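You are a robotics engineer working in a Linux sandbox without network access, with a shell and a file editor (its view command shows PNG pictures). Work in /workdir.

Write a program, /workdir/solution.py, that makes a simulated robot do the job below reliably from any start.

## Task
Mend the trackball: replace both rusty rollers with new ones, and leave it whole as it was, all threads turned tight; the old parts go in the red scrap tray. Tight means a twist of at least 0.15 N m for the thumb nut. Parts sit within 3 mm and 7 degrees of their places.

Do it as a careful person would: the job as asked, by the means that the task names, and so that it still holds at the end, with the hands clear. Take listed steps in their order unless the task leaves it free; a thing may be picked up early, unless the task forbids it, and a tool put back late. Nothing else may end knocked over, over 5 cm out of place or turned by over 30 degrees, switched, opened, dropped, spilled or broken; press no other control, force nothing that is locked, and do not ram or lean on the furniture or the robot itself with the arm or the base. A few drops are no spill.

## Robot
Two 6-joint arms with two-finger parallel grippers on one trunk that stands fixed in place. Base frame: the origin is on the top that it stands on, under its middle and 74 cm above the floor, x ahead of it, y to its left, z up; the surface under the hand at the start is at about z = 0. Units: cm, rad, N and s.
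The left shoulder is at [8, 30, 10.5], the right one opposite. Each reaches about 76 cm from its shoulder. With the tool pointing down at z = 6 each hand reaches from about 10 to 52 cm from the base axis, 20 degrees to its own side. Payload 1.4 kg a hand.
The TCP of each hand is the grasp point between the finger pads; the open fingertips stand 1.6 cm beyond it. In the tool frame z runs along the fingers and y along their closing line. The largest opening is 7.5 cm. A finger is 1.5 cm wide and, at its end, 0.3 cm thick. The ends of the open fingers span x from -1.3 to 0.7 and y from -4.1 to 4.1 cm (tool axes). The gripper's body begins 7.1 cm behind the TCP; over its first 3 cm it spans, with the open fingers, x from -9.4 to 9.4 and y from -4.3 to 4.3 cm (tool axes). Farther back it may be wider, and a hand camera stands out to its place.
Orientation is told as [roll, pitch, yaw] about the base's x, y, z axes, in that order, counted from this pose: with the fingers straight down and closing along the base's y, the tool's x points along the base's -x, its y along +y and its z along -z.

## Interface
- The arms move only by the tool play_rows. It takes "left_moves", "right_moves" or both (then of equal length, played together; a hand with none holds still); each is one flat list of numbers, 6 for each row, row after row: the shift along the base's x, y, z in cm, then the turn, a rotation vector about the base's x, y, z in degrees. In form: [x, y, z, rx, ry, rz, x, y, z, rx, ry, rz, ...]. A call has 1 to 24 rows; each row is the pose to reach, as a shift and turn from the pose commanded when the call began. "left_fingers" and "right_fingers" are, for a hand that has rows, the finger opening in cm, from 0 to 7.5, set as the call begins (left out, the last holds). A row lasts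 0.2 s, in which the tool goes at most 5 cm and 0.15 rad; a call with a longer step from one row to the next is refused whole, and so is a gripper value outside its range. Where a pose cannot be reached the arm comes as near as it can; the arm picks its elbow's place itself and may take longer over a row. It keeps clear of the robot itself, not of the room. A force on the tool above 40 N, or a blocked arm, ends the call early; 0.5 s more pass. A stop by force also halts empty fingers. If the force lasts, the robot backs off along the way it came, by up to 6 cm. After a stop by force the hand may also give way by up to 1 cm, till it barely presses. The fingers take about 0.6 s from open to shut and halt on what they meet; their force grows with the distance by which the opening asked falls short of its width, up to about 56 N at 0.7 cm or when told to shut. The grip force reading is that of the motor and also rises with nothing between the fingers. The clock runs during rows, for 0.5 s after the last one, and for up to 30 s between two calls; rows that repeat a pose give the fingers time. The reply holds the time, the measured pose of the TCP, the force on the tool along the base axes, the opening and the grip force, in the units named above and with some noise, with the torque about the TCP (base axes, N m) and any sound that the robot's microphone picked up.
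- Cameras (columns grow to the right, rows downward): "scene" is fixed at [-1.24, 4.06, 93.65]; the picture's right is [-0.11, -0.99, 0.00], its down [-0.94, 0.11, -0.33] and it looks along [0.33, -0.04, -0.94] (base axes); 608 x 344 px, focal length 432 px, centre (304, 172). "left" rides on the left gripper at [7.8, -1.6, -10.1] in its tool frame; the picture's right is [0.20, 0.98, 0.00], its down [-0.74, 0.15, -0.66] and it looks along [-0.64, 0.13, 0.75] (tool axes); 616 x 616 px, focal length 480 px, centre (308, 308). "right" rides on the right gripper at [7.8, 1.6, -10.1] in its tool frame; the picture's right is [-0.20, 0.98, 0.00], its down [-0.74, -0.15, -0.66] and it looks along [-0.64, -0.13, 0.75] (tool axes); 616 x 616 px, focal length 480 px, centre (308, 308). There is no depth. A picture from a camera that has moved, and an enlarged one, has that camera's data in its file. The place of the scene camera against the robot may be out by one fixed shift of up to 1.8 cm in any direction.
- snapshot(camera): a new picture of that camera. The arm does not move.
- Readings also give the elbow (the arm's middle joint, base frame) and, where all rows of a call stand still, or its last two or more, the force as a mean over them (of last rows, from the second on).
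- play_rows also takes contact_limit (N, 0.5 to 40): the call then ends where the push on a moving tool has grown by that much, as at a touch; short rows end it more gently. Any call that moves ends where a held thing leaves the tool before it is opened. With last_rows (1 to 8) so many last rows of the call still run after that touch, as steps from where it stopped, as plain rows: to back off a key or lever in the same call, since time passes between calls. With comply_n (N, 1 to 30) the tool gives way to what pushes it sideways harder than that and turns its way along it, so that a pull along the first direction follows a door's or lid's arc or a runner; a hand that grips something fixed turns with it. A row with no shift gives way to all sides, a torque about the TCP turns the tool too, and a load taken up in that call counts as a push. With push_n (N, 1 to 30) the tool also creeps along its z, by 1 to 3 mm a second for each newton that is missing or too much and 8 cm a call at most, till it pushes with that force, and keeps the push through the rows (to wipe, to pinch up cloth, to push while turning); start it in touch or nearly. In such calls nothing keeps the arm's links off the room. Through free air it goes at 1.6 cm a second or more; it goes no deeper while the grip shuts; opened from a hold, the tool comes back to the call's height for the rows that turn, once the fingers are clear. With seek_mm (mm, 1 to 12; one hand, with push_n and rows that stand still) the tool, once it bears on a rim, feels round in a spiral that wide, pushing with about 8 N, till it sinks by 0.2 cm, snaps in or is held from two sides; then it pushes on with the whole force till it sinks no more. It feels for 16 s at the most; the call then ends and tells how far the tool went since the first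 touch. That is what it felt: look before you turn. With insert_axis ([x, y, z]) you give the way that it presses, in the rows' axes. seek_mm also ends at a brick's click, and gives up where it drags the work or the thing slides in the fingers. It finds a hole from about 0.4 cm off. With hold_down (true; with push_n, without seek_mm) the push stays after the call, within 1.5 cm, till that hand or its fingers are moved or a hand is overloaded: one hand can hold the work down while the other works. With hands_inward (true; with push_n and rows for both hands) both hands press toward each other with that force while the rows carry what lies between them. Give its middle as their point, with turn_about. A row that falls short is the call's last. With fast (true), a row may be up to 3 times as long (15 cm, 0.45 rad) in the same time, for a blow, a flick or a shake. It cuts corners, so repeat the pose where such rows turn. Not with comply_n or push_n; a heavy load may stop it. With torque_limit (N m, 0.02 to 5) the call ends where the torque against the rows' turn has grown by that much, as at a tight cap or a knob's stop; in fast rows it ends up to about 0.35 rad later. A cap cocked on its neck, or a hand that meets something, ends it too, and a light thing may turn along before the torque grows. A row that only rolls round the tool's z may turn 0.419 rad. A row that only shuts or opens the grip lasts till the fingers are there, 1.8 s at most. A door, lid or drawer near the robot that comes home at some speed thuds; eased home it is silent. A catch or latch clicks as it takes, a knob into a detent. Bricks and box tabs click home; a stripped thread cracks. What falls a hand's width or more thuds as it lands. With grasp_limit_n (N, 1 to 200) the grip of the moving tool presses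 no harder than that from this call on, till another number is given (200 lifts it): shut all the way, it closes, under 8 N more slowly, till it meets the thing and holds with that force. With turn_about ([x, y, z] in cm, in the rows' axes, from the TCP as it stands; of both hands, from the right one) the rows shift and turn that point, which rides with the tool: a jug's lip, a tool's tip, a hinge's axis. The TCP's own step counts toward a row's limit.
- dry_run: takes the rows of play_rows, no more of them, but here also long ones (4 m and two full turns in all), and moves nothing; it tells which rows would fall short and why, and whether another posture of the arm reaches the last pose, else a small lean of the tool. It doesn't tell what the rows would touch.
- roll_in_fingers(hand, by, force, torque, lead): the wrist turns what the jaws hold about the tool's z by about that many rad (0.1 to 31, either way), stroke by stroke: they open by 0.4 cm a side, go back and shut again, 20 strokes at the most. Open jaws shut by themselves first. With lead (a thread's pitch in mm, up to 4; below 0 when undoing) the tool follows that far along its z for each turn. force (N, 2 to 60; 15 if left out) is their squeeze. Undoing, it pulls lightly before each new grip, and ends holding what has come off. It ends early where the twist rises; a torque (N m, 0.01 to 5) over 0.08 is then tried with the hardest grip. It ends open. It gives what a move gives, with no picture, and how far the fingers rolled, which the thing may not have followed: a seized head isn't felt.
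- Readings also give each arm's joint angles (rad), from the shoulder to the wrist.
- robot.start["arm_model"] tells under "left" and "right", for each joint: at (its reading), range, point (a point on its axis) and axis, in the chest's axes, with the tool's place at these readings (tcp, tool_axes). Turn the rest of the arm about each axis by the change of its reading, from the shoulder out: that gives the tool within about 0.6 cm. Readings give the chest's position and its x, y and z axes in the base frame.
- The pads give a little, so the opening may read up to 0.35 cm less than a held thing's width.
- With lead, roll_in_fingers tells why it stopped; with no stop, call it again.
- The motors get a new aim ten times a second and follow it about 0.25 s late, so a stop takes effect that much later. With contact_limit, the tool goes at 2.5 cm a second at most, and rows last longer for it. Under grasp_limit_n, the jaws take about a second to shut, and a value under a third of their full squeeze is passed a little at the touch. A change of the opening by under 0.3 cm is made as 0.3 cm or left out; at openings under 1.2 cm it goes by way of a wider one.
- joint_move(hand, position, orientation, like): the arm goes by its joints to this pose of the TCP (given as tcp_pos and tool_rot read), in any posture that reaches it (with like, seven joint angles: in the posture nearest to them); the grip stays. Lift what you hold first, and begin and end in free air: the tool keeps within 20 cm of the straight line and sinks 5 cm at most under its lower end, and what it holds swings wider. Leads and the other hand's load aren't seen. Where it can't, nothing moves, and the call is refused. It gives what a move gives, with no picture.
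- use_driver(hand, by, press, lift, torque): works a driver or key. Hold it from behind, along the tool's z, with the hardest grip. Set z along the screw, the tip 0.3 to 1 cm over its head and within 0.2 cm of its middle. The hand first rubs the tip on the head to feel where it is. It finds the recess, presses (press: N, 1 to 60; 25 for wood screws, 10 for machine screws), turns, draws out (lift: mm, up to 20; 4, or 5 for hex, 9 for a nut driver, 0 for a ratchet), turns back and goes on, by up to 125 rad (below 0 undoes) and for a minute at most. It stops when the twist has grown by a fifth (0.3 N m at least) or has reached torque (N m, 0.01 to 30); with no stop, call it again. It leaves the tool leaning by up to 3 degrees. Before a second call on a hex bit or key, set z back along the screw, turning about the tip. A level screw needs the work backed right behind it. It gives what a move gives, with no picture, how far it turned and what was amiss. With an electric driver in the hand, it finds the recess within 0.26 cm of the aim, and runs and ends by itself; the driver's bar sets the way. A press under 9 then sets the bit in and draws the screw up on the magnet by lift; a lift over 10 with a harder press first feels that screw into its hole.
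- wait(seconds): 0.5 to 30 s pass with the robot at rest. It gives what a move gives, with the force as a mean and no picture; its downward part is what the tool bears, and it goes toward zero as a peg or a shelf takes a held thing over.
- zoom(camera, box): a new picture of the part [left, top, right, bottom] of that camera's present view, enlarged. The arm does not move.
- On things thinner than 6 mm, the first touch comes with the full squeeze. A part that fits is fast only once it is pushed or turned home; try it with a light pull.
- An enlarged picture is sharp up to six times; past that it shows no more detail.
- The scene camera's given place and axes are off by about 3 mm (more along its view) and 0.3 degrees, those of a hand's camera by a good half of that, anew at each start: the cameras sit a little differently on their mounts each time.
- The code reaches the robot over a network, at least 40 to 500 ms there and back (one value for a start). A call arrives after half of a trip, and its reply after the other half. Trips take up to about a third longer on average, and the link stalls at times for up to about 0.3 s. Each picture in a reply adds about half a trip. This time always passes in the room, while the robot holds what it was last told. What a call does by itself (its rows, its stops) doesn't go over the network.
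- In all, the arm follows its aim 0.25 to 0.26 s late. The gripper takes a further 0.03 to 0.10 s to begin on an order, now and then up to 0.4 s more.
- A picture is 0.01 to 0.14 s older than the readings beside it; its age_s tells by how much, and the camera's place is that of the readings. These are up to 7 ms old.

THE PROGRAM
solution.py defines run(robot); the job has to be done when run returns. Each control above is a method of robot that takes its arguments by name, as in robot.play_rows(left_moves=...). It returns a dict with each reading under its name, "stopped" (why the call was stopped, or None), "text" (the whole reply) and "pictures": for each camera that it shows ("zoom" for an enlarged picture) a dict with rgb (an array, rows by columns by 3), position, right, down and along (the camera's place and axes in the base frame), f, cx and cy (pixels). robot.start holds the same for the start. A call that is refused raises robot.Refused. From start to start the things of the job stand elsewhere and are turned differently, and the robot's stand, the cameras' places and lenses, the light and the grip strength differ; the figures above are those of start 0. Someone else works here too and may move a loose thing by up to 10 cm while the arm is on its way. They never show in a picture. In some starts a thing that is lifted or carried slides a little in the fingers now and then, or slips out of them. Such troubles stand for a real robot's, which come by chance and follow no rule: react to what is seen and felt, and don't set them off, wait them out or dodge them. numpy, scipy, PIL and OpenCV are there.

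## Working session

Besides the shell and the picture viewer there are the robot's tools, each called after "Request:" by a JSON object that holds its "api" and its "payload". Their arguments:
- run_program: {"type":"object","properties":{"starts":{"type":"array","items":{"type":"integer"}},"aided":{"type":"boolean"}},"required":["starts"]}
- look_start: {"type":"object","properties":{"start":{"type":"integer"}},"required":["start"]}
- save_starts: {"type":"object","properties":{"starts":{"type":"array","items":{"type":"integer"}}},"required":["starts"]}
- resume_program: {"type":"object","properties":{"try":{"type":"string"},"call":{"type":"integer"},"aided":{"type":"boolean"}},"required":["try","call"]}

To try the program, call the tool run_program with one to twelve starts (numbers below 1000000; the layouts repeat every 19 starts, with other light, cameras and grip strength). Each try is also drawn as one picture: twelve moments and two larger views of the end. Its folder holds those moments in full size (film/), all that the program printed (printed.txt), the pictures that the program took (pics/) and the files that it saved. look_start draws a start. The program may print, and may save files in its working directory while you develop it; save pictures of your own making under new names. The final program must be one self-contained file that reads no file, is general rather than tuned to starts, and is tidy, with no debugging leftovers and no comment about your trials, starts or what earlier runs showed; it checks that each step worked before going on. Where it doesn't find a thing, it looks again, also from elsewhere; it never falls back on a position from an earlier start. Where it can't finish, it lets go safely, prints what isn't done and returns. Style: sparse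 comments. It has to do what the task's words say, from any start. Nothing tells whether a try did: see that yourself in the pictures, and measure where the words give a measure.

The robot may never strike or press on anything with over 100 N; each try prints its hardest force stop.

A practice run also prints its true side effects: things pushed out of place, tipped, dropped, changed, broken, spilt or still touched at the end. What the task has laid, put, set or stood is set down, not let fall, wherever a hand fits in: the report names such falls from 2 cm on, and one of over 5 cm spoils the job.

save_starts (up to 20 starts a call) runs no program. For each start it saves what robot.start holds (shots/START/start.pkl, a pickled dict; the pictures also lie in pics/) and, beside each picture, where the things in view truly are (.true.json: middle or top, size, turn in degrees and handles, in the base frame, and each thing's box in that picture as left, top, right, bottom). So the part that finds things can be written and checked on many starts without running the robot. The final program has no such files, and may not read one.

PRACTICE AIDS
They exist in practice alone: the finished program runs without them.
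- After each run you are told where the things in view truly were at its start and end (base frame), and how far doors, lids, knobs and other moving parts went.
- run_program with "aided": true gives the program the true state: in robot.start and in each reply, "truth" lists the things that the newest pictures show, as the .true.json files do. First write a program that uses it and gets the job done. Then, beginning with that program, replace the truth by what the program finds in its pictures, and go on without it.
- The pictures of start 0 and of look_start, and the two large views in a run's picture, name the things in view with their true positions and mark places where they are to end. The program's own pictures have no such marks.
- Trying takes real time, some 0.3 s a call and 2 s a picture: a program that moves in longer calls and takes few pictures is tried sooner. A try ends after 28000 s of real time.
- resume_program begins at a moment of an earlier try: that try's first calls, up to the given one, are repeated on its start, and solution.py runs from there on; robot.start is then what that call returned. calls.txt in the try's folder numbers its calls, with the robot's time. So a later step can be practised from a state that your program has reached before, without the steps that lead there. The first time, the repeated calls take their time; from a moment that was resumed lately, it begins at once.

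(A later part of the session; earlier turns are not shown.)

```bash
cd /workdir && cat src/d_arm.py
```

```text
# ---------------------------------------------------------------- arms

JOINTS = [0, 1, 3, 4, 5, 6]
FRICTION = np.array([4.0, 10.0, 6.0, 4.5, 5.0, 4.5]) * 1e-3
BENT = 0.35
PARKED = {"left": (25, 40, 10), "right": (25, -33, 10)}
PLAY = np.array([2.0, 4.0, 3.0, 3.0, 3.0, 3.0]) * 1e-3


def read_tool(reply, hand):
    return frame(reply[hand + "_tcp_pos"], Rotation.from_euler("xyz", reply[hand + "_tool_rot"]).as_matrix() @ DOWN)


def lever(r):
    """Turns a shift and turn about one point into those about a point r from it."""
    A = np.eye(6)
    A[:3, 3:] = np.cross(np.eye(3), r).T
    return A


def blend(a, b, step=0.12):
    n = int(np.abs((b - a) * (1.4, 1.4, 1.2, 1, 1, 0.9)).max() / step) + 1
    return [a + (b - a) * (k + 1) / n for k in range(n)]


def root(covariance):
    value, axes = np.linalg.eigh(covariance)
    return axes * np.sqrt(np.maximum(value, 1e-12))


class Arm:
    """One arm, commanded in the trackball's frame. A filter learns from pictures how its readings err."""

    def __init__(self, robot, hand, pair):
        self.robot, self.hand, self.pair, self.reply = robot, hand, pair, robot.start
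        model, chest = robot.start["arm_model"][hand], robot.start
        body = frame(chest["chest position"], np.array(chest["chest axes"]).T)
        self.zero, self.range = np.array(model["at"])[JOINTS], np.array(model["range"])[JOINTS]
        self.points = apply(body, model["point"])[JOINTS]
        self.axes = unit(np.array(model["axis"])[JOINTS] @ body[:3, :3].T)
        self.home = body @ frame(model["tcp"], Rotation.from_matrix(np.array(model["tool_axes"]).T).as_matrix())
        self.q = self.invert(read_tool(robot.start, hand), self.zero, self.read)
        self.aim = self.q.copy()
        self.lag = np.array([-FRICTION, FRICTION])
        self.stated_mount = inv(read_tool(robot.start, hand)) @ View(robot.start["pictures"][hand]).pose
        self.mount, self.base, self.calibrated = self.stated_mount, np.eye(4), False
        # errors: lasting joint offsets, passing ones, the stand's place, the camera's mount, the case's play
        self.error = np.zeros(27)
        self.doubt = np.diag(np.r_[0.025, 0.025, 0.03, 0.04, 0.05, 0.05, PLAY,
                                   2.0, 2.0, 0.2, 0.003, 0.003, 0.05, [0.06] * 3, [0.003] * 3, 0.04, 0.04, 0.004] ** 2)
        self.parked = self.above(frame(PARKED[hand], pointing(0)), 5)

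    @property
    def width(self):
        return self.reply[self.hand + "_width"]

    @property
    def stand(self):
        return nudge(self.base, self.error[12:18])

    @property
    def shoulder(self):
        return apply(self.stand, self.points[0])

    def chain(self, q):
        M, axes, points = np.eye(4), [], []
        for axis, point, angle in zip(self.axes, self.points, q - self.zero):
            axes.append(M[:3, :3] @ axis), points.append(apply(M, point))
            R = turn(axis * angle)
            M = M @ frame(point - R @ point, R)
        return M @ self.home, axes, points

    def joints(self, q):
        return apply(self.stand, self.chain(q)[2])

    def elbow_room(self, q):
        return WALL[0].distance(self.joints(q)[2:3])[0] - 5.5

    def read(self, q):
        """The tool's pose as the motors tell it, and its Jacobian."""
        M, axes, points = self.chain(q)
        return M, np.vstack([np.cross(axes, M[:3, 3] - points).T, np.transpose(axes)])

    def true(self, q):
        M, J = self.read(q + self.error[:6] + self.error[6:12])
        B = self.stand
        return B @ M, np.vstack([B[:3, :3] @ J[:3], B[:3, :3] @ J[3:]])

    @property
    def tool(self):
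        return self.true(self.q)[0]

    @property
    def lens(self):
        return nudge(self.mount, self.error[18:24])

    @staticmethod
    def invert(goal, q, model):
        weight = np.array([1, 1, 1, 20, 20, 20])
        for _ in range(30):
            M, J = model(q)
            e, J = gap(goal, M) * weight, J * weight[:, None]
            if norm(e) < 2e-3:
                return q
            step = np.linalg.solve(J.T @ J + 0.3 * np.eye(6), J.T @ e)
            q = q + step * min(1, 0.4 / np.abs(step).max())
        return None

    def solve(self, goal, margin=0.025):
        """Joint angles that bring the tool to the goal, or None."""
        B = inv(self.stand) @ goal
        out = heading(B[:3, 3] - self.points[0])
        q = self.zero.copy()
        q[0] += out * self.axes[0, 2]
        q[5] += wrap(heading(B[:3, 1]) - np.pi / 2 - out) * self.axes[5, 2]
        q = self.invert(goal, q, self.true)
        if q is None or self.elbow_room(q) < 2.5 or self.bend(q) < BENT:
            return None
        return q if np.all(self.limited(q, margin) == q) else None

    def misread(self, q):
        """By how much the real angles exceed the readings, which err in the tool's lean far more than in its place."""
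        offsets = self.error[:6]
        shift = self.home[:3, 3] - self.chain(self.zero + np.r_[0, 0, 0, offsets[3:]])[0][:3, 3]
        return offsets + np.linalg.lstsq(self.read(q + offsets)[1], np.r_[shift, 0, 0, 0], rcond=1e-4)[0]

    def bend(self, q):
        return q[2] + min(self.misread(q)[2] + 0.06, 0)

    def limited(self, q, margin):
        """The nearest angles that keep off the joints' stops, both as read and really."""
        off = self.misread(q)
        off -= np.clip(off, -0.035, 0.035)
        return np.clip(q, self.range[:, 0] + margin - np.minimum(off, 0), self.range[:, 1] - margin - np.maximum(off, 0))

    def outward(self, point):
        return heading(np.asarray(point[:2]) - self.shoulder[:2])

    def yaw_at(self, place):
        """The way the hand faces, counted within half a turn of the way to a place."""
        out = self.outward(place[:3, 3])
        return out + wrap(facing(self.tool) - out)

    def upright(self, point, yaw):
        """The tool's pose at a point, leant outward little more than the wrist needs, or None."""
        for lean in range(4, 41, 2):
            M = frame(point, pointing(yaw, rad(lean), self.outward(point)))
            if self.solve(M, 0.08) is not None:
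                return M

    def note(self, reply):
        self.reply = reply
        self.moved_to(self.invert(read_tool(reply, self.hand), self.aim, self.read))
        return reply

    def moved_to(self, q):
        keep = np.ones(27)
        keep[6:12] = np.exp(-norm((q - self.q) * (1, 1, 1, 1, 1, 0.3)) / 0.25)
        self.error *= keep
        self.doubt *= np.outer(keep, keep)
        self.doubt[6:12, 6:12] += np.diag(PLAY ** 2 * (1 - keep[6:12] ** 2))
        self.q = q

    def send(self, aims, opening=None, **options):
        """Plays joint aims as rows, split where a step is too long."""
        poses, last, stride = [], self.aim, 3 if options.get("fast") else 1
        for aim in aims:
            d = gap(self.read(aim)[0], self.read(last)[0])
            n = int(max(norm(d[:3]) / 4.8, norm(d[3:]) / 0.147) / stride) + 1
            poses += [last + (aim - last) * (k + 1) / n for k in range(n)]
            last = aim
        if opening is not None:
            options[self.hand + "_fingers"] = float(np.clip(opening, 0, 7.5))
        for k in range(0, len(poses), 24):
            origin = self.read(self.aim)[0]
            rows = np.array([gap(self.read(q)[0], origin) for q in poses[k:k + 24]])
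            rows[:, 3:] = np.degrees(rows[:, 3:])
            reply = self.robot.play_rows(**{self.hand + "_moves": rows.ravel().tolist()}, **options)
            self.aim = poses[k:k + 24][-1]
            self.note(reply)
            if reply["stopped"] or "out of reach" in reply["text"]:
                # a stop takes both hands' commands back to where they are
                for arm in self.pair if reply["stopped"] else [self]:
                    arm.note(reply)
                    arm.aim = arm.q.copy()
                return False
        return True

    def follow(self, path, learn=True, **options):
        """Leads the joints along a path, with each aim ahead by what friction takes."""
        steps = np.diff([self.q] + list(path), axis=0)
        aims, way = [], np.zeros(6)
        for q, step in zip(path, steps):
            way = np.where(np.abs(step) > 3e-4, np.sign(step), way)
            aims.append(q + np.where(way > 0, self.lag[1], np.where(way < 0, self.lag[0], self.lag.mean(0))))
        done = self.send(aims, **options)
        if done and learn:
            for j in np.flatnonzero(np.abs(steps.sum(0)) > 0.015):
                side = int(way[j] > 0)
                self.lag[side, j] += 0.3 * np.clip(self.aim[j] - self.q[j] - self.lag[side, j], -0.006, 0.006)
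        return done

    def leant(self, M, q, margin):
        """Angles near q that bring the tool to a pose, leant outward as far as the arm needs it."""
        across, lean = flat(0, 0, 0, self.outward(M[:3, 3]))[:3, 1], 0.0
        while lean < 1.2:
            found = self.invert(nudge(M, np.r_[0, 0, 0, -lean * across]), q, self.true)
            if found is None or self.bend(found) < min(BENT, self.bend(q) - 0.01):
                lean += 0.04
                continue
            allowed = self.limited(found, margin)
            if found[3] - allowed[3] < 0.003:
                return allowed
            lean += 0.4 * (found[3] - allowed[3])
        raise Mishap("a place is out of the arm's reach")

    def line(self, goal, step=2.0):
        start = self.tool
        d = gap(goal, start)
        n = int(max(norm(d[:3]) / step, norm(d[3:]) / 0.13)) + 1
        path = [self.q]
        for k in range(n):
            path.append(self.leant(nudge(start, d * (k + 1) / n), path[-1], 0.012))
        return path[1:]

    def slide(self, goal, step=2.0, **options):
        return self.follow(self.line(goal, step), **options)

    def lifted(self, q, height):
        """The same posture with the tool at least so high."""
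        M = self.true(q)[0]
        return self.leant(raised(M, max(height - M[2, 3], 0)), q, 0.02)

    def above(self, goal, height):
        q = self.solve(goal, 0.0)
        if q is None:
            raise Mishap("a place is out of the arm's reach")
        return self.lifted(q, goal[2, 3] + height)

    def settle(self, goal, within=0.04, tries=10):
        """Trims the tool's place, mostly with the wrist, whose friction leaves the finest steps."""
        goal, push = self.true(self.leant(goal, self.q, 0.012))[0], np.zeros(6)
        for count in range(tries):
            M, J = self.true(self.q)
            e = gap(goal, M)
            if norm(e[:3] * (1, 1, 0.3)) < within + 0.001 * count ** 2 and norm(e[3:]) < 0.02 or norm(e[:3]) > 1.2:
                break
            weight = np.array([1, 1, 0.3, 2, 2, 2])
            free = np.ones(6, bool)
            for _ in range(2):
                step = np.zeros(6)
                step[free] = np.linalg.lstsq(J[:, free] * weight[:, None], e * weight, rcond=None)[0]
                free &= np.abs(step) > (0.003, 0.005, 0.004, 0, 0, 0.005)
            way = np.sign(step) * (np.abs(step) > 8e-4)
            push = np.clip(np.where(way == np.sign(push), push + 0.7 * step, 1e-6 * way), -0.025, 0.025)
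            aim = self.q + step + push + np.where(way > 0, self.lag[1], np.where(way < 0, self.lag[0], self.lag.mean(0)))
            self.send([self.limited(aim, 0.004)])
        return gap(goal, self.tool)

    def grip(self, opening, force=200):
        self.send([self.q + self.lag.mean(0)] * 2, opening, grasp_limit_n=force)
        return self.width

    def look(self):
        view = View(self.robot.snapshot(camera=self.hand)["pictures"][self.hand])
        self.moved_to(self.invert(view.pose @ inv(self.stated_mount), self.q, self.read))
        view.pose = self.lens
        view.free[int(0.78 * view.size[1]):] = 0
        for side in (-1, 1):
            P = finger_points(self.width, side)
            heel = np.array([(0.7, 2.3, -5), (0.7, 0, -5), (-5.5, 0, -5), (0.7, 2.3, -7), (0.7, 0, -7), (-5.5, 0, -7)])
            heel = (heel + (0, self.width / 2, 0)) * (1, side, 1)
            view.block(P[[0, 1, 3, 4, 5, 6, 7, 8]])
            view.block(np.vstack([P[[1, 2, 4, 7]], heel]))
        view.pose = self.tool @ self.lens
        return view

    def find_mount(self, picture):
        """Measures where the camera sits, from the open fingers in its picture."""
        view = View(picture)
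        view.pose = self.stated_mount
        fit = Fit([view], fingers(self.width), np.eye(4), np.r_[[0.2] * 3, [0.002] * 3]).search()
        self.mount = inv(fit.pose) @ self.stated_mount
        return fit.quality

    def allow(self, shift, angle, play=False):
        """Allows that the board may have been pushed so far, or the case within its play on the board."""
        H = np.zeros((27, 3))
        H[[12, 13, 17, 24, 25, 26], [0, 1, 2] * 2] = np.outer((1, play), (shift, shift, angle)).ravel()
        H[12:14, 2] = np.cross(Z * angle, self.base[:3, 3])[:2]
        self.doubt += H @ H.T

    def sensitivity(self, on_board):
        """How landmarks seem to shift and turn about their origin with each of the errors."""
        M, J = self.true(self.q)
        eye = (M @ self.lens)[:3, 3]
        J = lever(-M[:3, 3]) @ J
        return np.c_[-J, -J, -lever(-self.base[:3, 3]), -lever(-eye) @ np.kron(np.eye(2), M[:3, :3]),
                     np.eye(6)[:, [0, 1, 5]] * on_board]

    def sight(self, view, shape, on_board, least=0.35):
        """Fits landmarks in the view and corrects the arm and the view by them. None if they aren't seen."""
        H, guess = self.sensitivity(on_board), flat(*self.error[24:26], 0, self.error[26]) if on_board else HERE
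        expected = H @ self.doubt @ H.T
        loose = expected + np.diag(np.r_[[0.05] * 3, [0.002] * 3] ** 2)
        fit = Fit([view], shape, guess, root(loose))
        if len(view.edges(shape, guess)) < 40:
            return None
        if norm(loose[:3, :3]) < 0.3 ** 2:
            fit.refine()
        if fit.quality < 0.5:
            fit = Fit([view], shape, guess, root(2 * loose)).search()
        if fit.quality < least or fit.count < 40:
            return None
        prior = inv(fit.slack @ fit.slack.T)
        learnt = inv(fit.covariance) - prior
        noise = inv(learnt + 1e-3 * prior)
        seen = noise @ inv(fit.covariance) @ gap(fit.pose, guess)
        gain = self.doubt @ H.T @ inv(expected + noise)
        self.error += gain @ seen
        self.doubt = (np.eye(27) - gain @ H) @ self.doubt
        view.pose = self.tool @ self.lens
        return fit
```

```bash
cd /workdir && cat src/e_bench.py
```

```text
# ---------------------------------------------------------------- keeping track of the bench

def grid(xs, ys):
    return np.stack(np.meshgrid(xs, ys), -1).reshape(-1, 2).astype(float)


CELLS = grid(np.arange(-14, 14.1), np.arange(-36, 36.1))
CELLS = np.c_[CELLS, np.full(len(CELLS), BOARD_Z)]


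class Thing:
    """A part and its pose. Seated things serve as landmarks; a lost one has to be found before it is used."""

    def __init__(self, part, pose=None):
        self.part, self.pose = part, pose
        self.seated, self.lost = pose is not None, pose is None
        self.missed, self.tried, self.fallen = [], [], False

    def seen_at(self, pose):
        self.pose, self.lost, self.seated = pose, False, False
        self.fallen = self.part is NUT and pose[2, 2] < 0.8
        for seat in self.part.seats:
            if self.part is NUT:
                seat = raised(seat, np.clip(pose[2, 3] - LID_Z, 0, THREAD))
            shift, angle = self.part.off(pose, seat)
            if shift < 0.25 and angle < 0.08:
                self.pose, self.seated = seat, True

    def trust(self, fit):
        """How far a fit is to be believed: less if little of it shows, if it is tipped, or where it was missed."""
        missed = sum(norm(fit.pose[:3, 3] - p) < 1.5 for p in self.missed)
        tipped = self.part.off(fit.pose, self.part.levelled(fit.pose))[1]
        return fit.quality * min(fit.share / 0.7, 1) ** 0.3 - 0.06 * missed - 0.25 * max(tipped - 0.3, 0)

    def near(self, pose, within):
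        return np.dot(self.part.off(self.pose, pose), (1, 3.5)) < within

    def miss(self):
        self.lost, self.seated = True, False
        self.missed.append(self.pose[:3, 3])
        raise Mishap(f"a {self.part.name} is not where it was")

    def at(self, seat):
        return self.seated and norm(self.pose[:2, 3] - seat[:2, 3]) < 0.3


class Bench:
    """What is known of the things, the looks that keep it true, and safe ways for the arms between them."""

    def __init__(self, robot):
        self.robot, self.arms = robot, []
        self.arms += [Arm(robot, hand, self.arms) for hand in HANDS]
        self.arm = self.load = self.held = None
        self.clutter = np.full(len(CELLS), 0.3)
        self.cover, self.ball, self.tray = Thing(COVER, HERE), Thing(BALL, BALL_SEAT), Thing(TRAY)
        self.nuts, self.rusty = [Thing(NUT, M) for M in STUDS], [Thing(RUSTY, M) for M in SEATS]
        self.new = [Thing(NEW), Thing(NEW)]
        self.things = [self.cover, self.ball, self.tray] + self.nuts + self.rusty + self.new

    def case(self, but=None):
        """The base and what is seated in it."""
        things = [t for t in self.things if t.seated and t is not but and not t.at(BALL_REST)
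                  and not (self.cover.seated and t.part in (NEW, RUSTY))]
        return [(BASE, HERE)] + ([] if self.cover.seated else INSIDE) + [(t.part.shape, t.pose) for t in things]

    def loose(self, but=None):
        things = [t for t in self.things if t is not but and not t.lost and (not t.seated or t.at(BALL_REST))]
        return [(t.part.shape, t.pose) for t in things] + ([] if self.cover.seated else [IDLER])

    def shapes(self, but=None):
        return AROUND + self.case(but) + self.loose(but)

    def height(self, P):
        """The height of what a loose thing would lie on."""
        z = np.where(np.abs(P[:, :2]).max(1) < HALF, FLOOR_Z, ground(P))
        for thing, half, top in ((self.tray, (7.3, 4.85), TRAY_FLOOR), (self.cover, (HALF, HALF), LID_Z)):
            if not thing.lost and thing is not self.load:
                z[np.all(np.abs(apply(inv(thing.pose), P)[:, :2]) < half, 1)] = thing.pose[2, 3] + top
        return z

    def nearest(self, point):
        return min(self.arms, key=lambda arm: norm(arm.shoulder[:2] - point))

    def idle_hand(self, arm):
        other = self.arms[arm is self.arms[0]]
        return other.true(other.parked)[0]

    def apart(self, arm, P):
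        """Whether a hand at these points keeps well away from the other one."""
        return norm(P[..., :2] - self.idle_hand(arm)[:2, 3], axis=-1) > 20

    def room(self, arm, but, P):
        """How far points are from all that an arm must not touch."""
        group = Group(self.shapes(but) + [(HAND, self.idle_hand(arm)), LEAFLET, WALL, (TRUNK, arm.stand)])
        return np.minimum(group.distance(P.reshape(-1, 3)).reshape(P.shape[:-1]), P[..., 2])

    def travel(self, goal, opening=None):
        """Takes the working arm to joint angles, no higher than it must."""
        arm, best = self.arm, None
        points = hand_points(arm.width, opening or arm.width)
        if self.load:
            points = np.vstack([points, apply(self.held, self.load.part.shape.skin)])
        for height in np.arange(min(arm.tool[2, 3], arm.true(goal)[0][2, 3]), 19, 1.5):
            level = [arm.lifted(q, height) for q in [arm.q] + blend(arm.q, goal)]
            path = blend(arm.q, level[0], 0.04) + level + level[-1:] + blend(level[-1], goal, 0.04)
            room = self.room(arm, self.load, np.array([apply(arm.true(q)[0], points) for q in level])).min(1)
            room = np.minimum(room, [arm.elbow_room(q) for q in level])
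            cost = np.sum(np.maximum(1.6 - room, 0) ** 2) + 0.1 * height
            if best is None or cost < best[0]:
                best = cost, path
            if room.min() > 1.6:
                break
        if not arm.follow(best[1], opening=opening):
            raise Mishap("the arm was stopped on its way")

    def rest(self):
        if self.arm and np.abs(self.arm.q - self.arm.parked).max() > 0.1:
            self.travel(self.arm.parked)

    def use(self, arm):
        if arm is not self.arm:
            self.rest()
            self.arm = arm
        if not arm.calibrated:
            for twist in (0, 0.8, -0.8):
                self.peer((0, 0), twist, 14 if twist else 16, needed=True)
            arm.calibrated = True

    def hover(self, point, twist, height):
        """Takes the hand to where its camera looks down on a place. False if it can't get there."""
        arm = self.arm
        out, opening = arm.outward(point), arm.width if self.load else 7.5
        for back in (3, 6, 9, 0, -3):
            goal = arm.upright(np.r_[point - back * flat(0, 0, 0, out)[:2, 0], height], out + twist)
            if goal is None or not self.apart(arm, goal[:3, 3]):
                continue
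            if self.room(arm, self.load, apply(goal, hand_points(arm.width, opening))).min() > 2.5:
                self.travel(arm.solve(goal))
                if arm.width < opening - 1:
                    arm.grip(opening)
                return True
        return False

    def peer(self, point, twist=0.0, height=13, needed=False):
        return self.look(needed=needed) if self.hover(point, twist, height) else None

    def look(self, but=None, needed=False):
        """A hand picture, whose landmarks correct the arm; its screens are all things but one."""
        arm = self.arm
        view, case = arm.look(), self.case(but)
        if self.load:
            self.load.pose = arm.tool @ self.held
        others = self.loose() + ([(but.part.shape, but.pose)] if but and but.seated else [])
        view.screens = Group(others + AROUND)
        if not arm.sight(view, Group(case), False) and needed and len(view.edges(Group(case), HERE)) > 100:
            arm.allow(1.5, 0.05)
            if not arm.sight(view, Group(case), False, 0.45):
                for each in self.arms:
                    each.allow(3, 0.08)
                    each.calibrated = False
                raise Mishap("the trackball was not where it had been")
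        view.screens = Group(others + case)
        arm.sight(view, Group(AROUND), True)
        if self.load:
            self.load.pose = arm.tool @ self.held
        self.note_clutter(view)
        view.screens = Group(self.shapes(but))
        return view

    def note_clutter(self, view):
        view.screens = Group(self.shapes())
        seen = view.sees(CELLS + 0.05 * Z) & (norm(CELLS - view.pose[:3, 3], axis=1) < view.f / 12)
        self.clutter[seen] += 0.6 * (1 - view.share("bare", CELLS[seen, None]) - self.clutter[seen])

    def find_board(self):
        """Looks down on the bench with either hand till the trackball shows."""
        for arm in self.arms:
            self.rest()
            self.arm = arm
            for x, y in ((33, 3), (33, 16), (33, -10), (22, 3)):
                for each in self.arms:
                    each.base = flat(-x, -y)
                if not self.hover((0, 0), 0, 18):
                    continue
                fits = detect(arm.look(), WHOLE, lambda P: np.zeros(len(P)), lambda P: norm(P[:, :2], axis=1) < 14)
                if fits:
                    pose = max(fits, key=lambda fit: fit.quality).pose
                    arm.base = inv(flat(*pose[:2, 3], 0, heading(pose[:3, 0]))) @ arm.base
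                    self.use(arm)
                    for each in self.arms:
                        each.base = each.base if each is arm else arm.stand
                    return
        raise Mishap("the trackball is not to be seen")

    def scene_views(self):
        """Enlarged pictures of the bench from the scene camera, lined up on the trackball, less the arms."""
        whole, views = View(self.robot.start["pictures"]["scene"]), []
        whole.pose = self.arm.stand @ whole.pose
        for centre in grid((-13, 6), (-26, -4, 18)):
            uv = whole.project(np.c_[centre + 13 * grid((-1, 1), (-1, 1)), [2] * 4])
            corners = np.r_[np.clip(uv.min(0), 0, whole.size - 20), np.clip(uv.max(0), 20, whole.size)]
            view = View(self.robot.zoom(camera="scene", box=[int(c) for c in corners])["pictures"]["zoom"])
            view.pose, view.screens = self.arm.stand @ view.pose, Group(self.loose())
            for arm in self.arms:
                joints = arm.joints(arm.q)
                for link in zip(joints, joints[1:]):
                    view.block(np.vstack([joint + LINK.skin() for joint in link]), 1)
                for solid in HAND.solids:
                    view.block(apply(arm.tool, solid.skin()), 1)
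            views.append(view)
        fit = Fit(views, Group(AROUND + self.case()), HERE, np.r_[1.5, 1.5, 1.0, 0.005, 0.005, 0.03]).search()
        for view in views:
            view.pose = inv(fit.pose) @ view.pose
            self.note_clutter(view)
        return views

    def outlooks(self, near):
        """Pictures in which to search, the handiest first."""
        if near is not None:
            for twist in (0, 1.3, -1.3):
                yield self.peer(near, twist)
        self.rest()
        yield from self.scene_views()
        for twist in (0, 1.4, -1.4):
            for point in np.array([(-14, -26), (-20, -12), (0, -14), (6, -28), (10, -4), (0, 0),
                                   (8, 10), (-4, 12), (-18, 4), (-12, 24), (4, 26)], float):
                if not self.load:
                    self.use(self.nearest(point))
                yield self.peer(point, twist)

    def spot(self, view, thing):
        """The best fit of a thing anywhere in a view, other than where something else is."""
        part, eye = thing.part, view.pose[:3, 3]
        discs = [apply(t.pose, t.part.key) - eye for t in self.new + self.rusty if part is NUT and not t.lost]

        def allowed(P):
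            off_trunk = norm(P[:, :2] - self.arm.stand[:2, 3], axis=1) > 6
            return np.all(np.abs(P[:, :2] + (8, 0)) < (25, 44), 1) & off_trunk

        def stands_alone(fit):
            sunk = np.mean(view.screens.distance(apply(fit.pose, part.shape.skin)) < -0.8 * part.grain)
            ray = unit(apply(fit.pose, part.key) - eye)  # a roller's disc looks much like a nut
            return (part is COVER or sunk < 0.1) and all(norm(np.cross(ray, disc)) > 1 for disc in discs)

        view.screens = Group(self.shapes(thing) + [LEAFLET])
        fits = detect(view, part, self.height, allowed)
        return self.likeliest(thing, [fit for fit in fits if fit.quality > 0.5 and fit.share > 0.4 and stands_alone(fit)])

    def likeliest(self, thing, fits):
        twins = [t.pose[:3, 3] for t in self.things if t.part is thing.part and t is not thing and not t.lost]
        fits = [fit for fit in fits if fit and all(norm(fit.pose[:3, 3] - p) > 2 for p in twins)]
        return max(fits, key=thing.trust, default=None)

    def hunt(self, *things):
        """Searches for those of the things that are lost; the longer it takes, the less sure a find need be."""
        finds = {thing: [] for thing in things if thing.lost}
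        if not finds:
            return
        last = next(iter(finds)).pose
        for count, view in enumerate(self.outlooks(None if last is None else last[:2, 3])):
            for thing in list(finds):
                finds[thing].append(view and self.spot(view, thing))
                best = self.likeliest(thing, finds[thing])
                if best and thing.trust(best) > 0.58 - 0.008 * count:
                    thing.seen_at(best.pose)
                    del finds[thing]
            if not finds:
                return
        raise Mishap(f"a {next(iter(finds)).part.name} is not to be found")

    def find(self, *things):
        for thing in things:
            if thing.lost:
                self.inspect(thing)

    def inspect(self, thing):
        """Measures a thing from close by, and from other sides till two measures agree."""
        self.hunt(thing)
        if not self.load:
            self.use(self.nearest(thing.pose[:2, 3]))
        for height, twist in ((10, 0), (10, 1), (10, -1), (14, 0), (14, 1), (14, -1)):
            if self.hover(thing.pose[:2, 3], twist, height) and self.confirm(thing):
                return
        if not self.confirm(thing):
            thing.miss()

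    def confirm(self, thing):
        before, fit = thing.pose, self.locate(thing)
        return fit and fit.share > 0.45 and thing.near(before, 1.6)

    def locate(self, thing, needed=False):
        """Measures a thing's pose from where the hand is. None if it is hidden from there."""
        part, guess = thing.part, thing.pose
        view = self.look(thing, needed)
        turns = np.array([0.2, 0.2, 0.3]) / (1 + 5 * part.grain)
        fit = match(view, part, guess, part.slack(guess, (0.35, 0.35, 0.25), turns))
        if not fit and view.shown(part.shape, guess) < 0.35:
            return None
        if not fit or fit.quality < 0.5:
            fit = self.spot(view, thing) or fit
        if not fit:
            thing.miss()
        if part is NUT:
            # only its hub tells which way up a nut is
            other = match(view, NUT, fit.pose @ OVERTURNED, NUT.slack(fit.pose, [0.2] * 3, [0.05] * 3))
            if other and other.count * (other.quality - 0.3) > fit.count * (fit.quality - 0.3) + 4:
                fit = other
        thing.seen_at(fit.pose)
        if thing.seated:
            self.arm.sight(view, Group([(part.shape, thing.pose)]), thing.at(BALL_REST))
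        else:
            thing.lost = True
            level = part.levelled(fit.pose, self.height(fit.pose[None, :3, 3])[0])
            thing.lost = False
            shift, angle = part.off(fit.pose, level)
            if shift < 0.3 and angle < 0.07:
                slack = part.slack(level, (0.2, 0.2, 0.08), (0.012, 0.012, 0.1))
                thing.pose = Fit([view], part.shape, level, slack).refine((3, 2, 2)).pose
        return fit

    def check_load(self, needed=False):
        """Measures how the load sits in the hand."""
        arm, thing = self.arm, self.load
        part, view = thing.part, self.look(needed=needed)
        view.screens = Group([])
        slack = part.slack(thing.pose, (0.1, 0.04, 0.1), (0.015, 0.03, 0.015), arm.tool[:3, :3])
        still = match(view, part, thing.pose, slack, 0.3, 0.48, wide=False)
        slid = match(view, part, thing.pose, 4 * slack, 0.3, 0.55)
        fit = slid if slid and (not still or slid.quality > still.quality + 0.04) else still
        if not fit or arm.width < 0.6 * part.width:
            raise Mishap(f"a {part.name} is not properly in the hand")
        thing.pose, self.held = fit.pose, inv(arm.tool) @ fit.pose
        return fit
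```

```bash
cd /workdir && sed -n 1,270p src/f_job.py
```

```text
# ---------------------------------------------------------------- the job

class Job(Bench):
    """The steps of the repair. Each starts from what is known, so it can be begun again after a mishap."""

    def stance(self, arm, thing, held, places):
        """The best of the (cost, pose) places for a thing so held, as (cost, pose, spin), or None."""
        part = thing.part
        options = [(cost, pose, spin) for cost, pose in places for spin in part.spins]
        tools = np.array([pose @ spin for _, pose, spin in options]) @ inv(held)
        out = tools[:, :2, 3] - arm.shoulder[:2]
        twist = np.abs(wrap(facing(tools.transpose(1, 2, 0)) - heading(out.T)))
        lean = np.arccos(np.clip(-tools[:, 2, 2], -1, 1))
        costs = np.array([o[0] for o in options]) + 2 * lean + 0.1 * twist ** 2
        within = (twist < 2.1) & (lean < 0.75) & (norm(out, axis=1) < 58)
        keep = np.flatnonzero(within & self.apart(arm, tools[:, :3, 3]))
        keep = keep[np.argsort(costs[keep])[:300]]
        if not len(keep):
            return None
        points = hand_points(part.across(held), part.across(held) + SPARE)
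        room = self.room(arm, thing, np.array([apply(M, points) for M in tools[keep]]))
        wanted = np.interp(points[:, 2], (-7, 0, TIP), (1.6, 0.6, 0.25))
        costs[keep] += 3 * np.maximum(1 - room / wanted, 0).max(1) ** 2
        sight = np.linspace(apply(held, part.key), arm.lens[:3, 3], 14)[2:10]
        clear = self.room(arm, thing, np.array([apply(M, sight) for M in tools[keep]])).min(1)
        costs[keep] += 3 * np.maximum(1 - clear / 0.6, 0) ** 2
        keep = keep[room.min(1) > -0.1]
        margin = 0.02 if thing is self.load else 0.05
        for k in keep[np.argsort(costs[keep])]:
            if all(arm.solve(raised(tools[k], h), margin) is not None for h in (min(part.rise, 4.5), 0)):
                return costs[k], options[k][1], options[k][2]

    def ways(self, holds):
        return [(cost, arm, held) for arm in self.arms for cost, held in holds]

    def plan(self, thing, places, ways=None):
        """How to take a thing so that it can be put at one of the places: (cost, arm, held, spin), or None."""
        best = None
        for cost, arm, held in ways or self.ways(TIPPING_HOLDS if thing.fallen else thing.part.holds):
            failed = [hold is held for hand, hold in thing.tried if hand is arm]
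            if len(failed) > 2:
                continue
            cost += 0.3 * (arm is not self.arm) + 0.5 * sum(failed)
            take = (not best or cost < best[0]) and self.stance(arm, thing, held, [(cost, thing.pose)])
            give = take and (not best or take[0] < best[0]) and self.stance(arm, thing, held, places)
            if give and (not best or take[0] + give[0] < best[0]):
                best = take[0] + give[0], arm, held, take[2]
        return best

    def vacant(self, thing, places, margin, most=16):
        """The best of the (cost, pose) places at which a thing has room."""
        skin, poses = thing.part.shape.skin, np.array([pose for _, pose in places])
        group = Group([item for item in self.shapes(thing) if item[0] is not BOARD] + [LEAFLET])
        P = skin @ poses[:, :3, :3].transpose(0, 2, 1) + poses[:, None, :3, 3]
        room = group.distance(P.reshape(-1, 3)).reshape(len(poses), -1).min(1)
        costs = np.array([cost for cost, _ in places]) + 2 * np.maximum(1 - room / margin, 0) ** 2
        for k, pose in enumerate(poses):
            under = thing.part.shape.bounds.distance(apply(inv(pose), CELLS)) < 1.2
            costs[k] += 0.3 * np.sum(self.clutter[under] ** 3)
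        return [(costs[k], poses[k]) for k in np.argsort(costs) if room[k] > 0.3][:most]

    def spots(self, thing):
        """Free places on the board at which to leave a thing."""
        part = thing.part
        if part is COVER:
            places = [(0.04 * abs(x + 2) + 0.03 * abs(y), part.lying(x, y))
                      for x, y in grid(range(-8, 9), np.r_[-30:-14, 15:31]) if (x + y) % 2 == 0]
            return self.vacant(thing, places, 1.5)
        points = [p for p in grid(range(-12, 12, 2), range(-30, 31, 2)) if np.abs(p).max() > 10]
        if part is NUT:
            places = [(0.03 * norm(p - thing.pose[:2, 3]), part.lying(*p)) for p in points]
            if thing.fallen:
                return self.tipped(self.vacant(thing, places, 7, 4))
            return [(cost + 4 * drop, raised(pose, drop))
                    for cost, pose in self.vacant(thing, places, 3.5, 6) for drop in (0, 0.25, 0.5)]
        right = self.arms[1]
        places = [(0.03 * norm(p - (-10, -6)), part.lying(*p, right.outward(p))) for p in points if p[1] < 8]
        return [(cost + 0.2 * abs(twist), pose @ inv(part.rest) @ flat(0, 0, 0, twist) @ part.rest)
                for cost, pose in self.vacant(thing, places, 4.5, 6) for twist in (0, -0.8, 0.8, -1.55, 1.55)]

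    @staticmethod
    def tipped(places):
        """Ways to stand a fallen nut at places: from 40 degrees it drops upright, from 100 onto its rim."""
        out = []
        for extra, tilt in ((0, 0), (0.6, 40), (3, 90), (3.5, 100), (9, 180)):
            pose = spun(Y, tilt) @ flat(0, 0, -0.76)
            pose = raised(pose, -apply(pose, NUT.shape.skin)[:, 2].min())
            out += [(cost + extra, place @ spun(Z, yaw) @ pose) for cost, place in places for yaw in range(0, 360, 20)]
        return out

    def tray_spots(self, thing):
        places = []
        for x, y in grid(np.arange(-4.5, 4.6, 1.5), (-1.5, 0, 1.5)):
            p = apply(self.tray.pose, (x, y, TRAY_FLOOR + 0.1))
            overhang = ground(p + np.sign(p) * (1.5, 1.5, 0)) < p[2] - 1
            for yaw in np.arange(4) * np.pi / 2 + heading(self.tray.pose[:3, 0]):
                centred = RUSTY.lying(p[0], p[1], yaw, p[2]) @ frame(0.7 * X)
                places.append((3 * overhang + 0.3 * abs(abs(x) - 3) / 3, centred))
        self.clutter[self.tray.part.shape.bounds.distance(apply(inv(self.tray.pose), CELLS)) < 1] = 0
        return self.vacant(thing, places, 1.6, 30)

    def take(self, thing, places, ways=None):
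        """Picks a thing up so that it can be put at one of the places."""
        part = thing.part
        for _ in range(3):
            self.find(thing)
            plan, before = self.plan(thing, places, ways), thing.pose
            if not plan:
                thing.tried.clear()
                self.inspect(thing)
                raise Mishap(f"no hand can get at a {part.name}")
            _, arm, held, spin = plan
            self.use(arm)
            grasp, width = spin @ inv(held), part.across(held)
            self.travel(arm.above(thing.pose @ grasp, 4.5), width + SPARE)
            self.locate(thing, thing.seated and not thing.at(BALL_REST))
            if thing.near(before, 0.7):
                break
        thing.tried.append((arm, held))
        for height in (2.0, 0.5):
            before = thing.pose
            self.descend(thing.pose @ grasp, height, 0.08)
            self.locate(thing)
            if not thing.near(before, 1.25):
                raise Mishap(f"a {part.name} has moved")
        self.descend(thing.pose @ grasp, 0, 0.05)
        if all(abs(arm.grip(0, part.force) - width) > 0.4 for _ in range(2)):
            raise Mishap(f"the fingers missed a {part.name}")
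        self.lift(thing, thing.pose @ spin)
        thing.tried.clear()

    def lift(self, thing, pose):
        arm = self.arm
        self.load, self.held, thing.seated = thing, inv(arm.tool) @ pose, False
        top = raised(arm.tool, thing.part.rise)
        arm.slide(raised(arm.tool, 1.0), 0.4)
        arm.slide(top, 1.0)
        self.check_load()

    def descend(self, goal, height, within):
        goal = raised(goal, height)
        if not self.arm.slide(goal, 0.7) or norm(self.arm.settle(goal, within)[:3]) > 0.6:
            raise Mishap("the hand was stopped on its way down")

    def line_up(self, pose, stops):
        """Brings the load over a pose, then down by stages."""
        self.travel(self.arm.above(pose @ inv(self.held), self.load.part.rise))
        self.check_load()
        for height in stops:
            self.descend(pose @ inv(self.held), height, 0.04)
            self.check_load()

    def let_go(self, pose):
        arm, thing = self.arm, self.load
        thing.pose, self.load = pose, None
        arm.grip(arm.width + SPARE)
        arm.slide(raised(arm.tool, 2.5), 0.8)
        self.locate(thing)

    def put(self, places, stops=()):
        choice = self.stance(self.arm, self.load, self.held, places)
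        if not choice:
            raise Mishap(f"a {self.load.part.name} can't be put down as it is held")
        _, place, spin = choice
        self.line_up(place @ spin, stops)
        self.arm.slide(raised(place @ spin @ inv(self.held), -0.05), 0.5)
        self.let_go(place)

    def hold(self, thing, places, ways=None):
        """Sees to it that a thing is in the hand in a way that suits one of the places."""
        if self.load is thing and not self.stance(self.arm, thing, self.held, places):
            self.put(self.spots(thing))
        if self.load is not thing:
            self.take(thing, places, ways)

    def set_aside(self, thing):
        self.hold(thing, self.spots(thing))
        self.put(self.spots(thing))

    def seat(self, thing, seat, ways=None):
        if not thing.at(seat):
            self.hold(thing, [(0, seat)], ways)
            self.put([(0, seat)], thing.part.stops)
        if not thing.at(seat):
            self.inspect(thing)
        if not thing.at(seat):
            raise Mishap(f"a {thing.part.name} does not sit right")

    def in_tray(self, thing):
        return not thing.lost and thing is not self.load and np.all(
            np.abs(apply(inv(self.tray.pose) @ thing.pose, -0.7 * X)) < (7, 4.6, 3))

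    def scrap(self, roller):
        self.find(self.tray, roller)
        if not self.in_tray(roller):
            self.hold(roller, self.tray_spots(roller))
            self.inspect(self.tray)
            self.put(self.tray_spots(roller))
        if not self.in_tray(roller):
            raise Mishap("a rusty roller is not in the tray")

    def fit_roller(self):
        """Seats one new roller, held with its disc toward the camera; one that lies the wrong way is turned first."""
        ways = self.ways(SEATING_HOLDS)
        seats = [seat for seat in SEATS if not any(roller.at(seat) for roller in self.new)]
        if self.load:
            self.set_aside(self.load)
        for _ in range(3):
            rollers = [roller for roller in self.new if not roller.seated]
            if rollers and all(roller.lost for roller in rollers):
                self.find(rollers[0])
            rollers = [roller for roller in rollers if not roller.lost and not roller.seated]
            if not rollers:
                return
            choices = [(self.plan(roller, [(0, seat)], ways), roller, seat) for seat in seats for roller in rollers]
            choices = [(plan[0] + (seat is SEATS[1]), roller, seat) for plan, roller, seat in choices if plan]
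            if choices:
                return self.seat(*min(choices, key=lambda choice: choice[0])[1:], ways)
            self.set_aside(rollers[0])
        raise Mishap("a new roller can't be brought to its bearings")

    def fit_ball(self):
        """Puts the ball back. If it has gone astray, the rollers are seen to first."""
        self.find(self.ball)
        if not self.ball.seated and self.ball is not self.load:
            self.seat(self.ball, BALL_REST)
            for roller in self.new:
                self.inspect(roller)
        for _ in range(sum(not roller.seated for roller in self.new)):
            self.fit_roller()
        self.seat(self.ball, BALL_SEAT)

    # ------------------------------------------------------------ the nuts

    @staticmethod
    def span(arm, held, stud):
        """The least and the greatest yaw through which an arm can turn a nut so held."""
        out, ends = arm.outward(stud[:3, 3]), []
        for side in (-1, 1):
            twist = 0.0
            while twist < 2 and arm.solve(flat(*stud[:2, 3], LID_Z + 1, out + side * twist) @ inv(held), 0.04) is not None:
                twist += 0.1
            ends.append(out + side * (twist - 0.1))
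        return ends

    def strokes(self, stud):
        """The ways to hold a nut on a stud; those that turn it farthest cost least."""
        ways = [(cost, np.diff(self.span(arm, held, stud))[0], arm, held) for cost, arm, held in self.ways(NUT.holds)]
        return [(4 + cost - span, arm, held) for cost, span, arm, held in ways if span > 1]

    def reach_nut(self, nut, higher=0.0):
        """Sets the open fingers round a nut on its stud. Gives the hold and the ends of the stroke."""
        for _ in range(2):
            _, arm, held = min(self.strokes(nut.pose), key=lambda way: way[0] + 0.4 * (way[1] is not self.arm))
            self.use(arm)
        held = held @ frame(-higher * Z)
        yaws = self.span(arm, held, nut.pose)
        grasp = flat(0, 0, 0, np.mean(yaws)) @ inv(held)
        self.travel(arm.above(nut.pose @ grasp, 2.5), NUT.opening)
        self.gauge(nut)
        self.descend(nut.pose @ grasp, 1.2, 0.15)
        self.descend(nut.pose @ grasp, 0, 0.2)
        return held, *yaws

    def gauge(self, nut):
        """Measures how far a nut stands above the cover."""
        view = self.look(nut, True)
        fit = match(view, NUT, nut.pose, np.array([0.03, 0.03, 0.2, 0.01, 0.01, 1e-3]), 0.45)
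```

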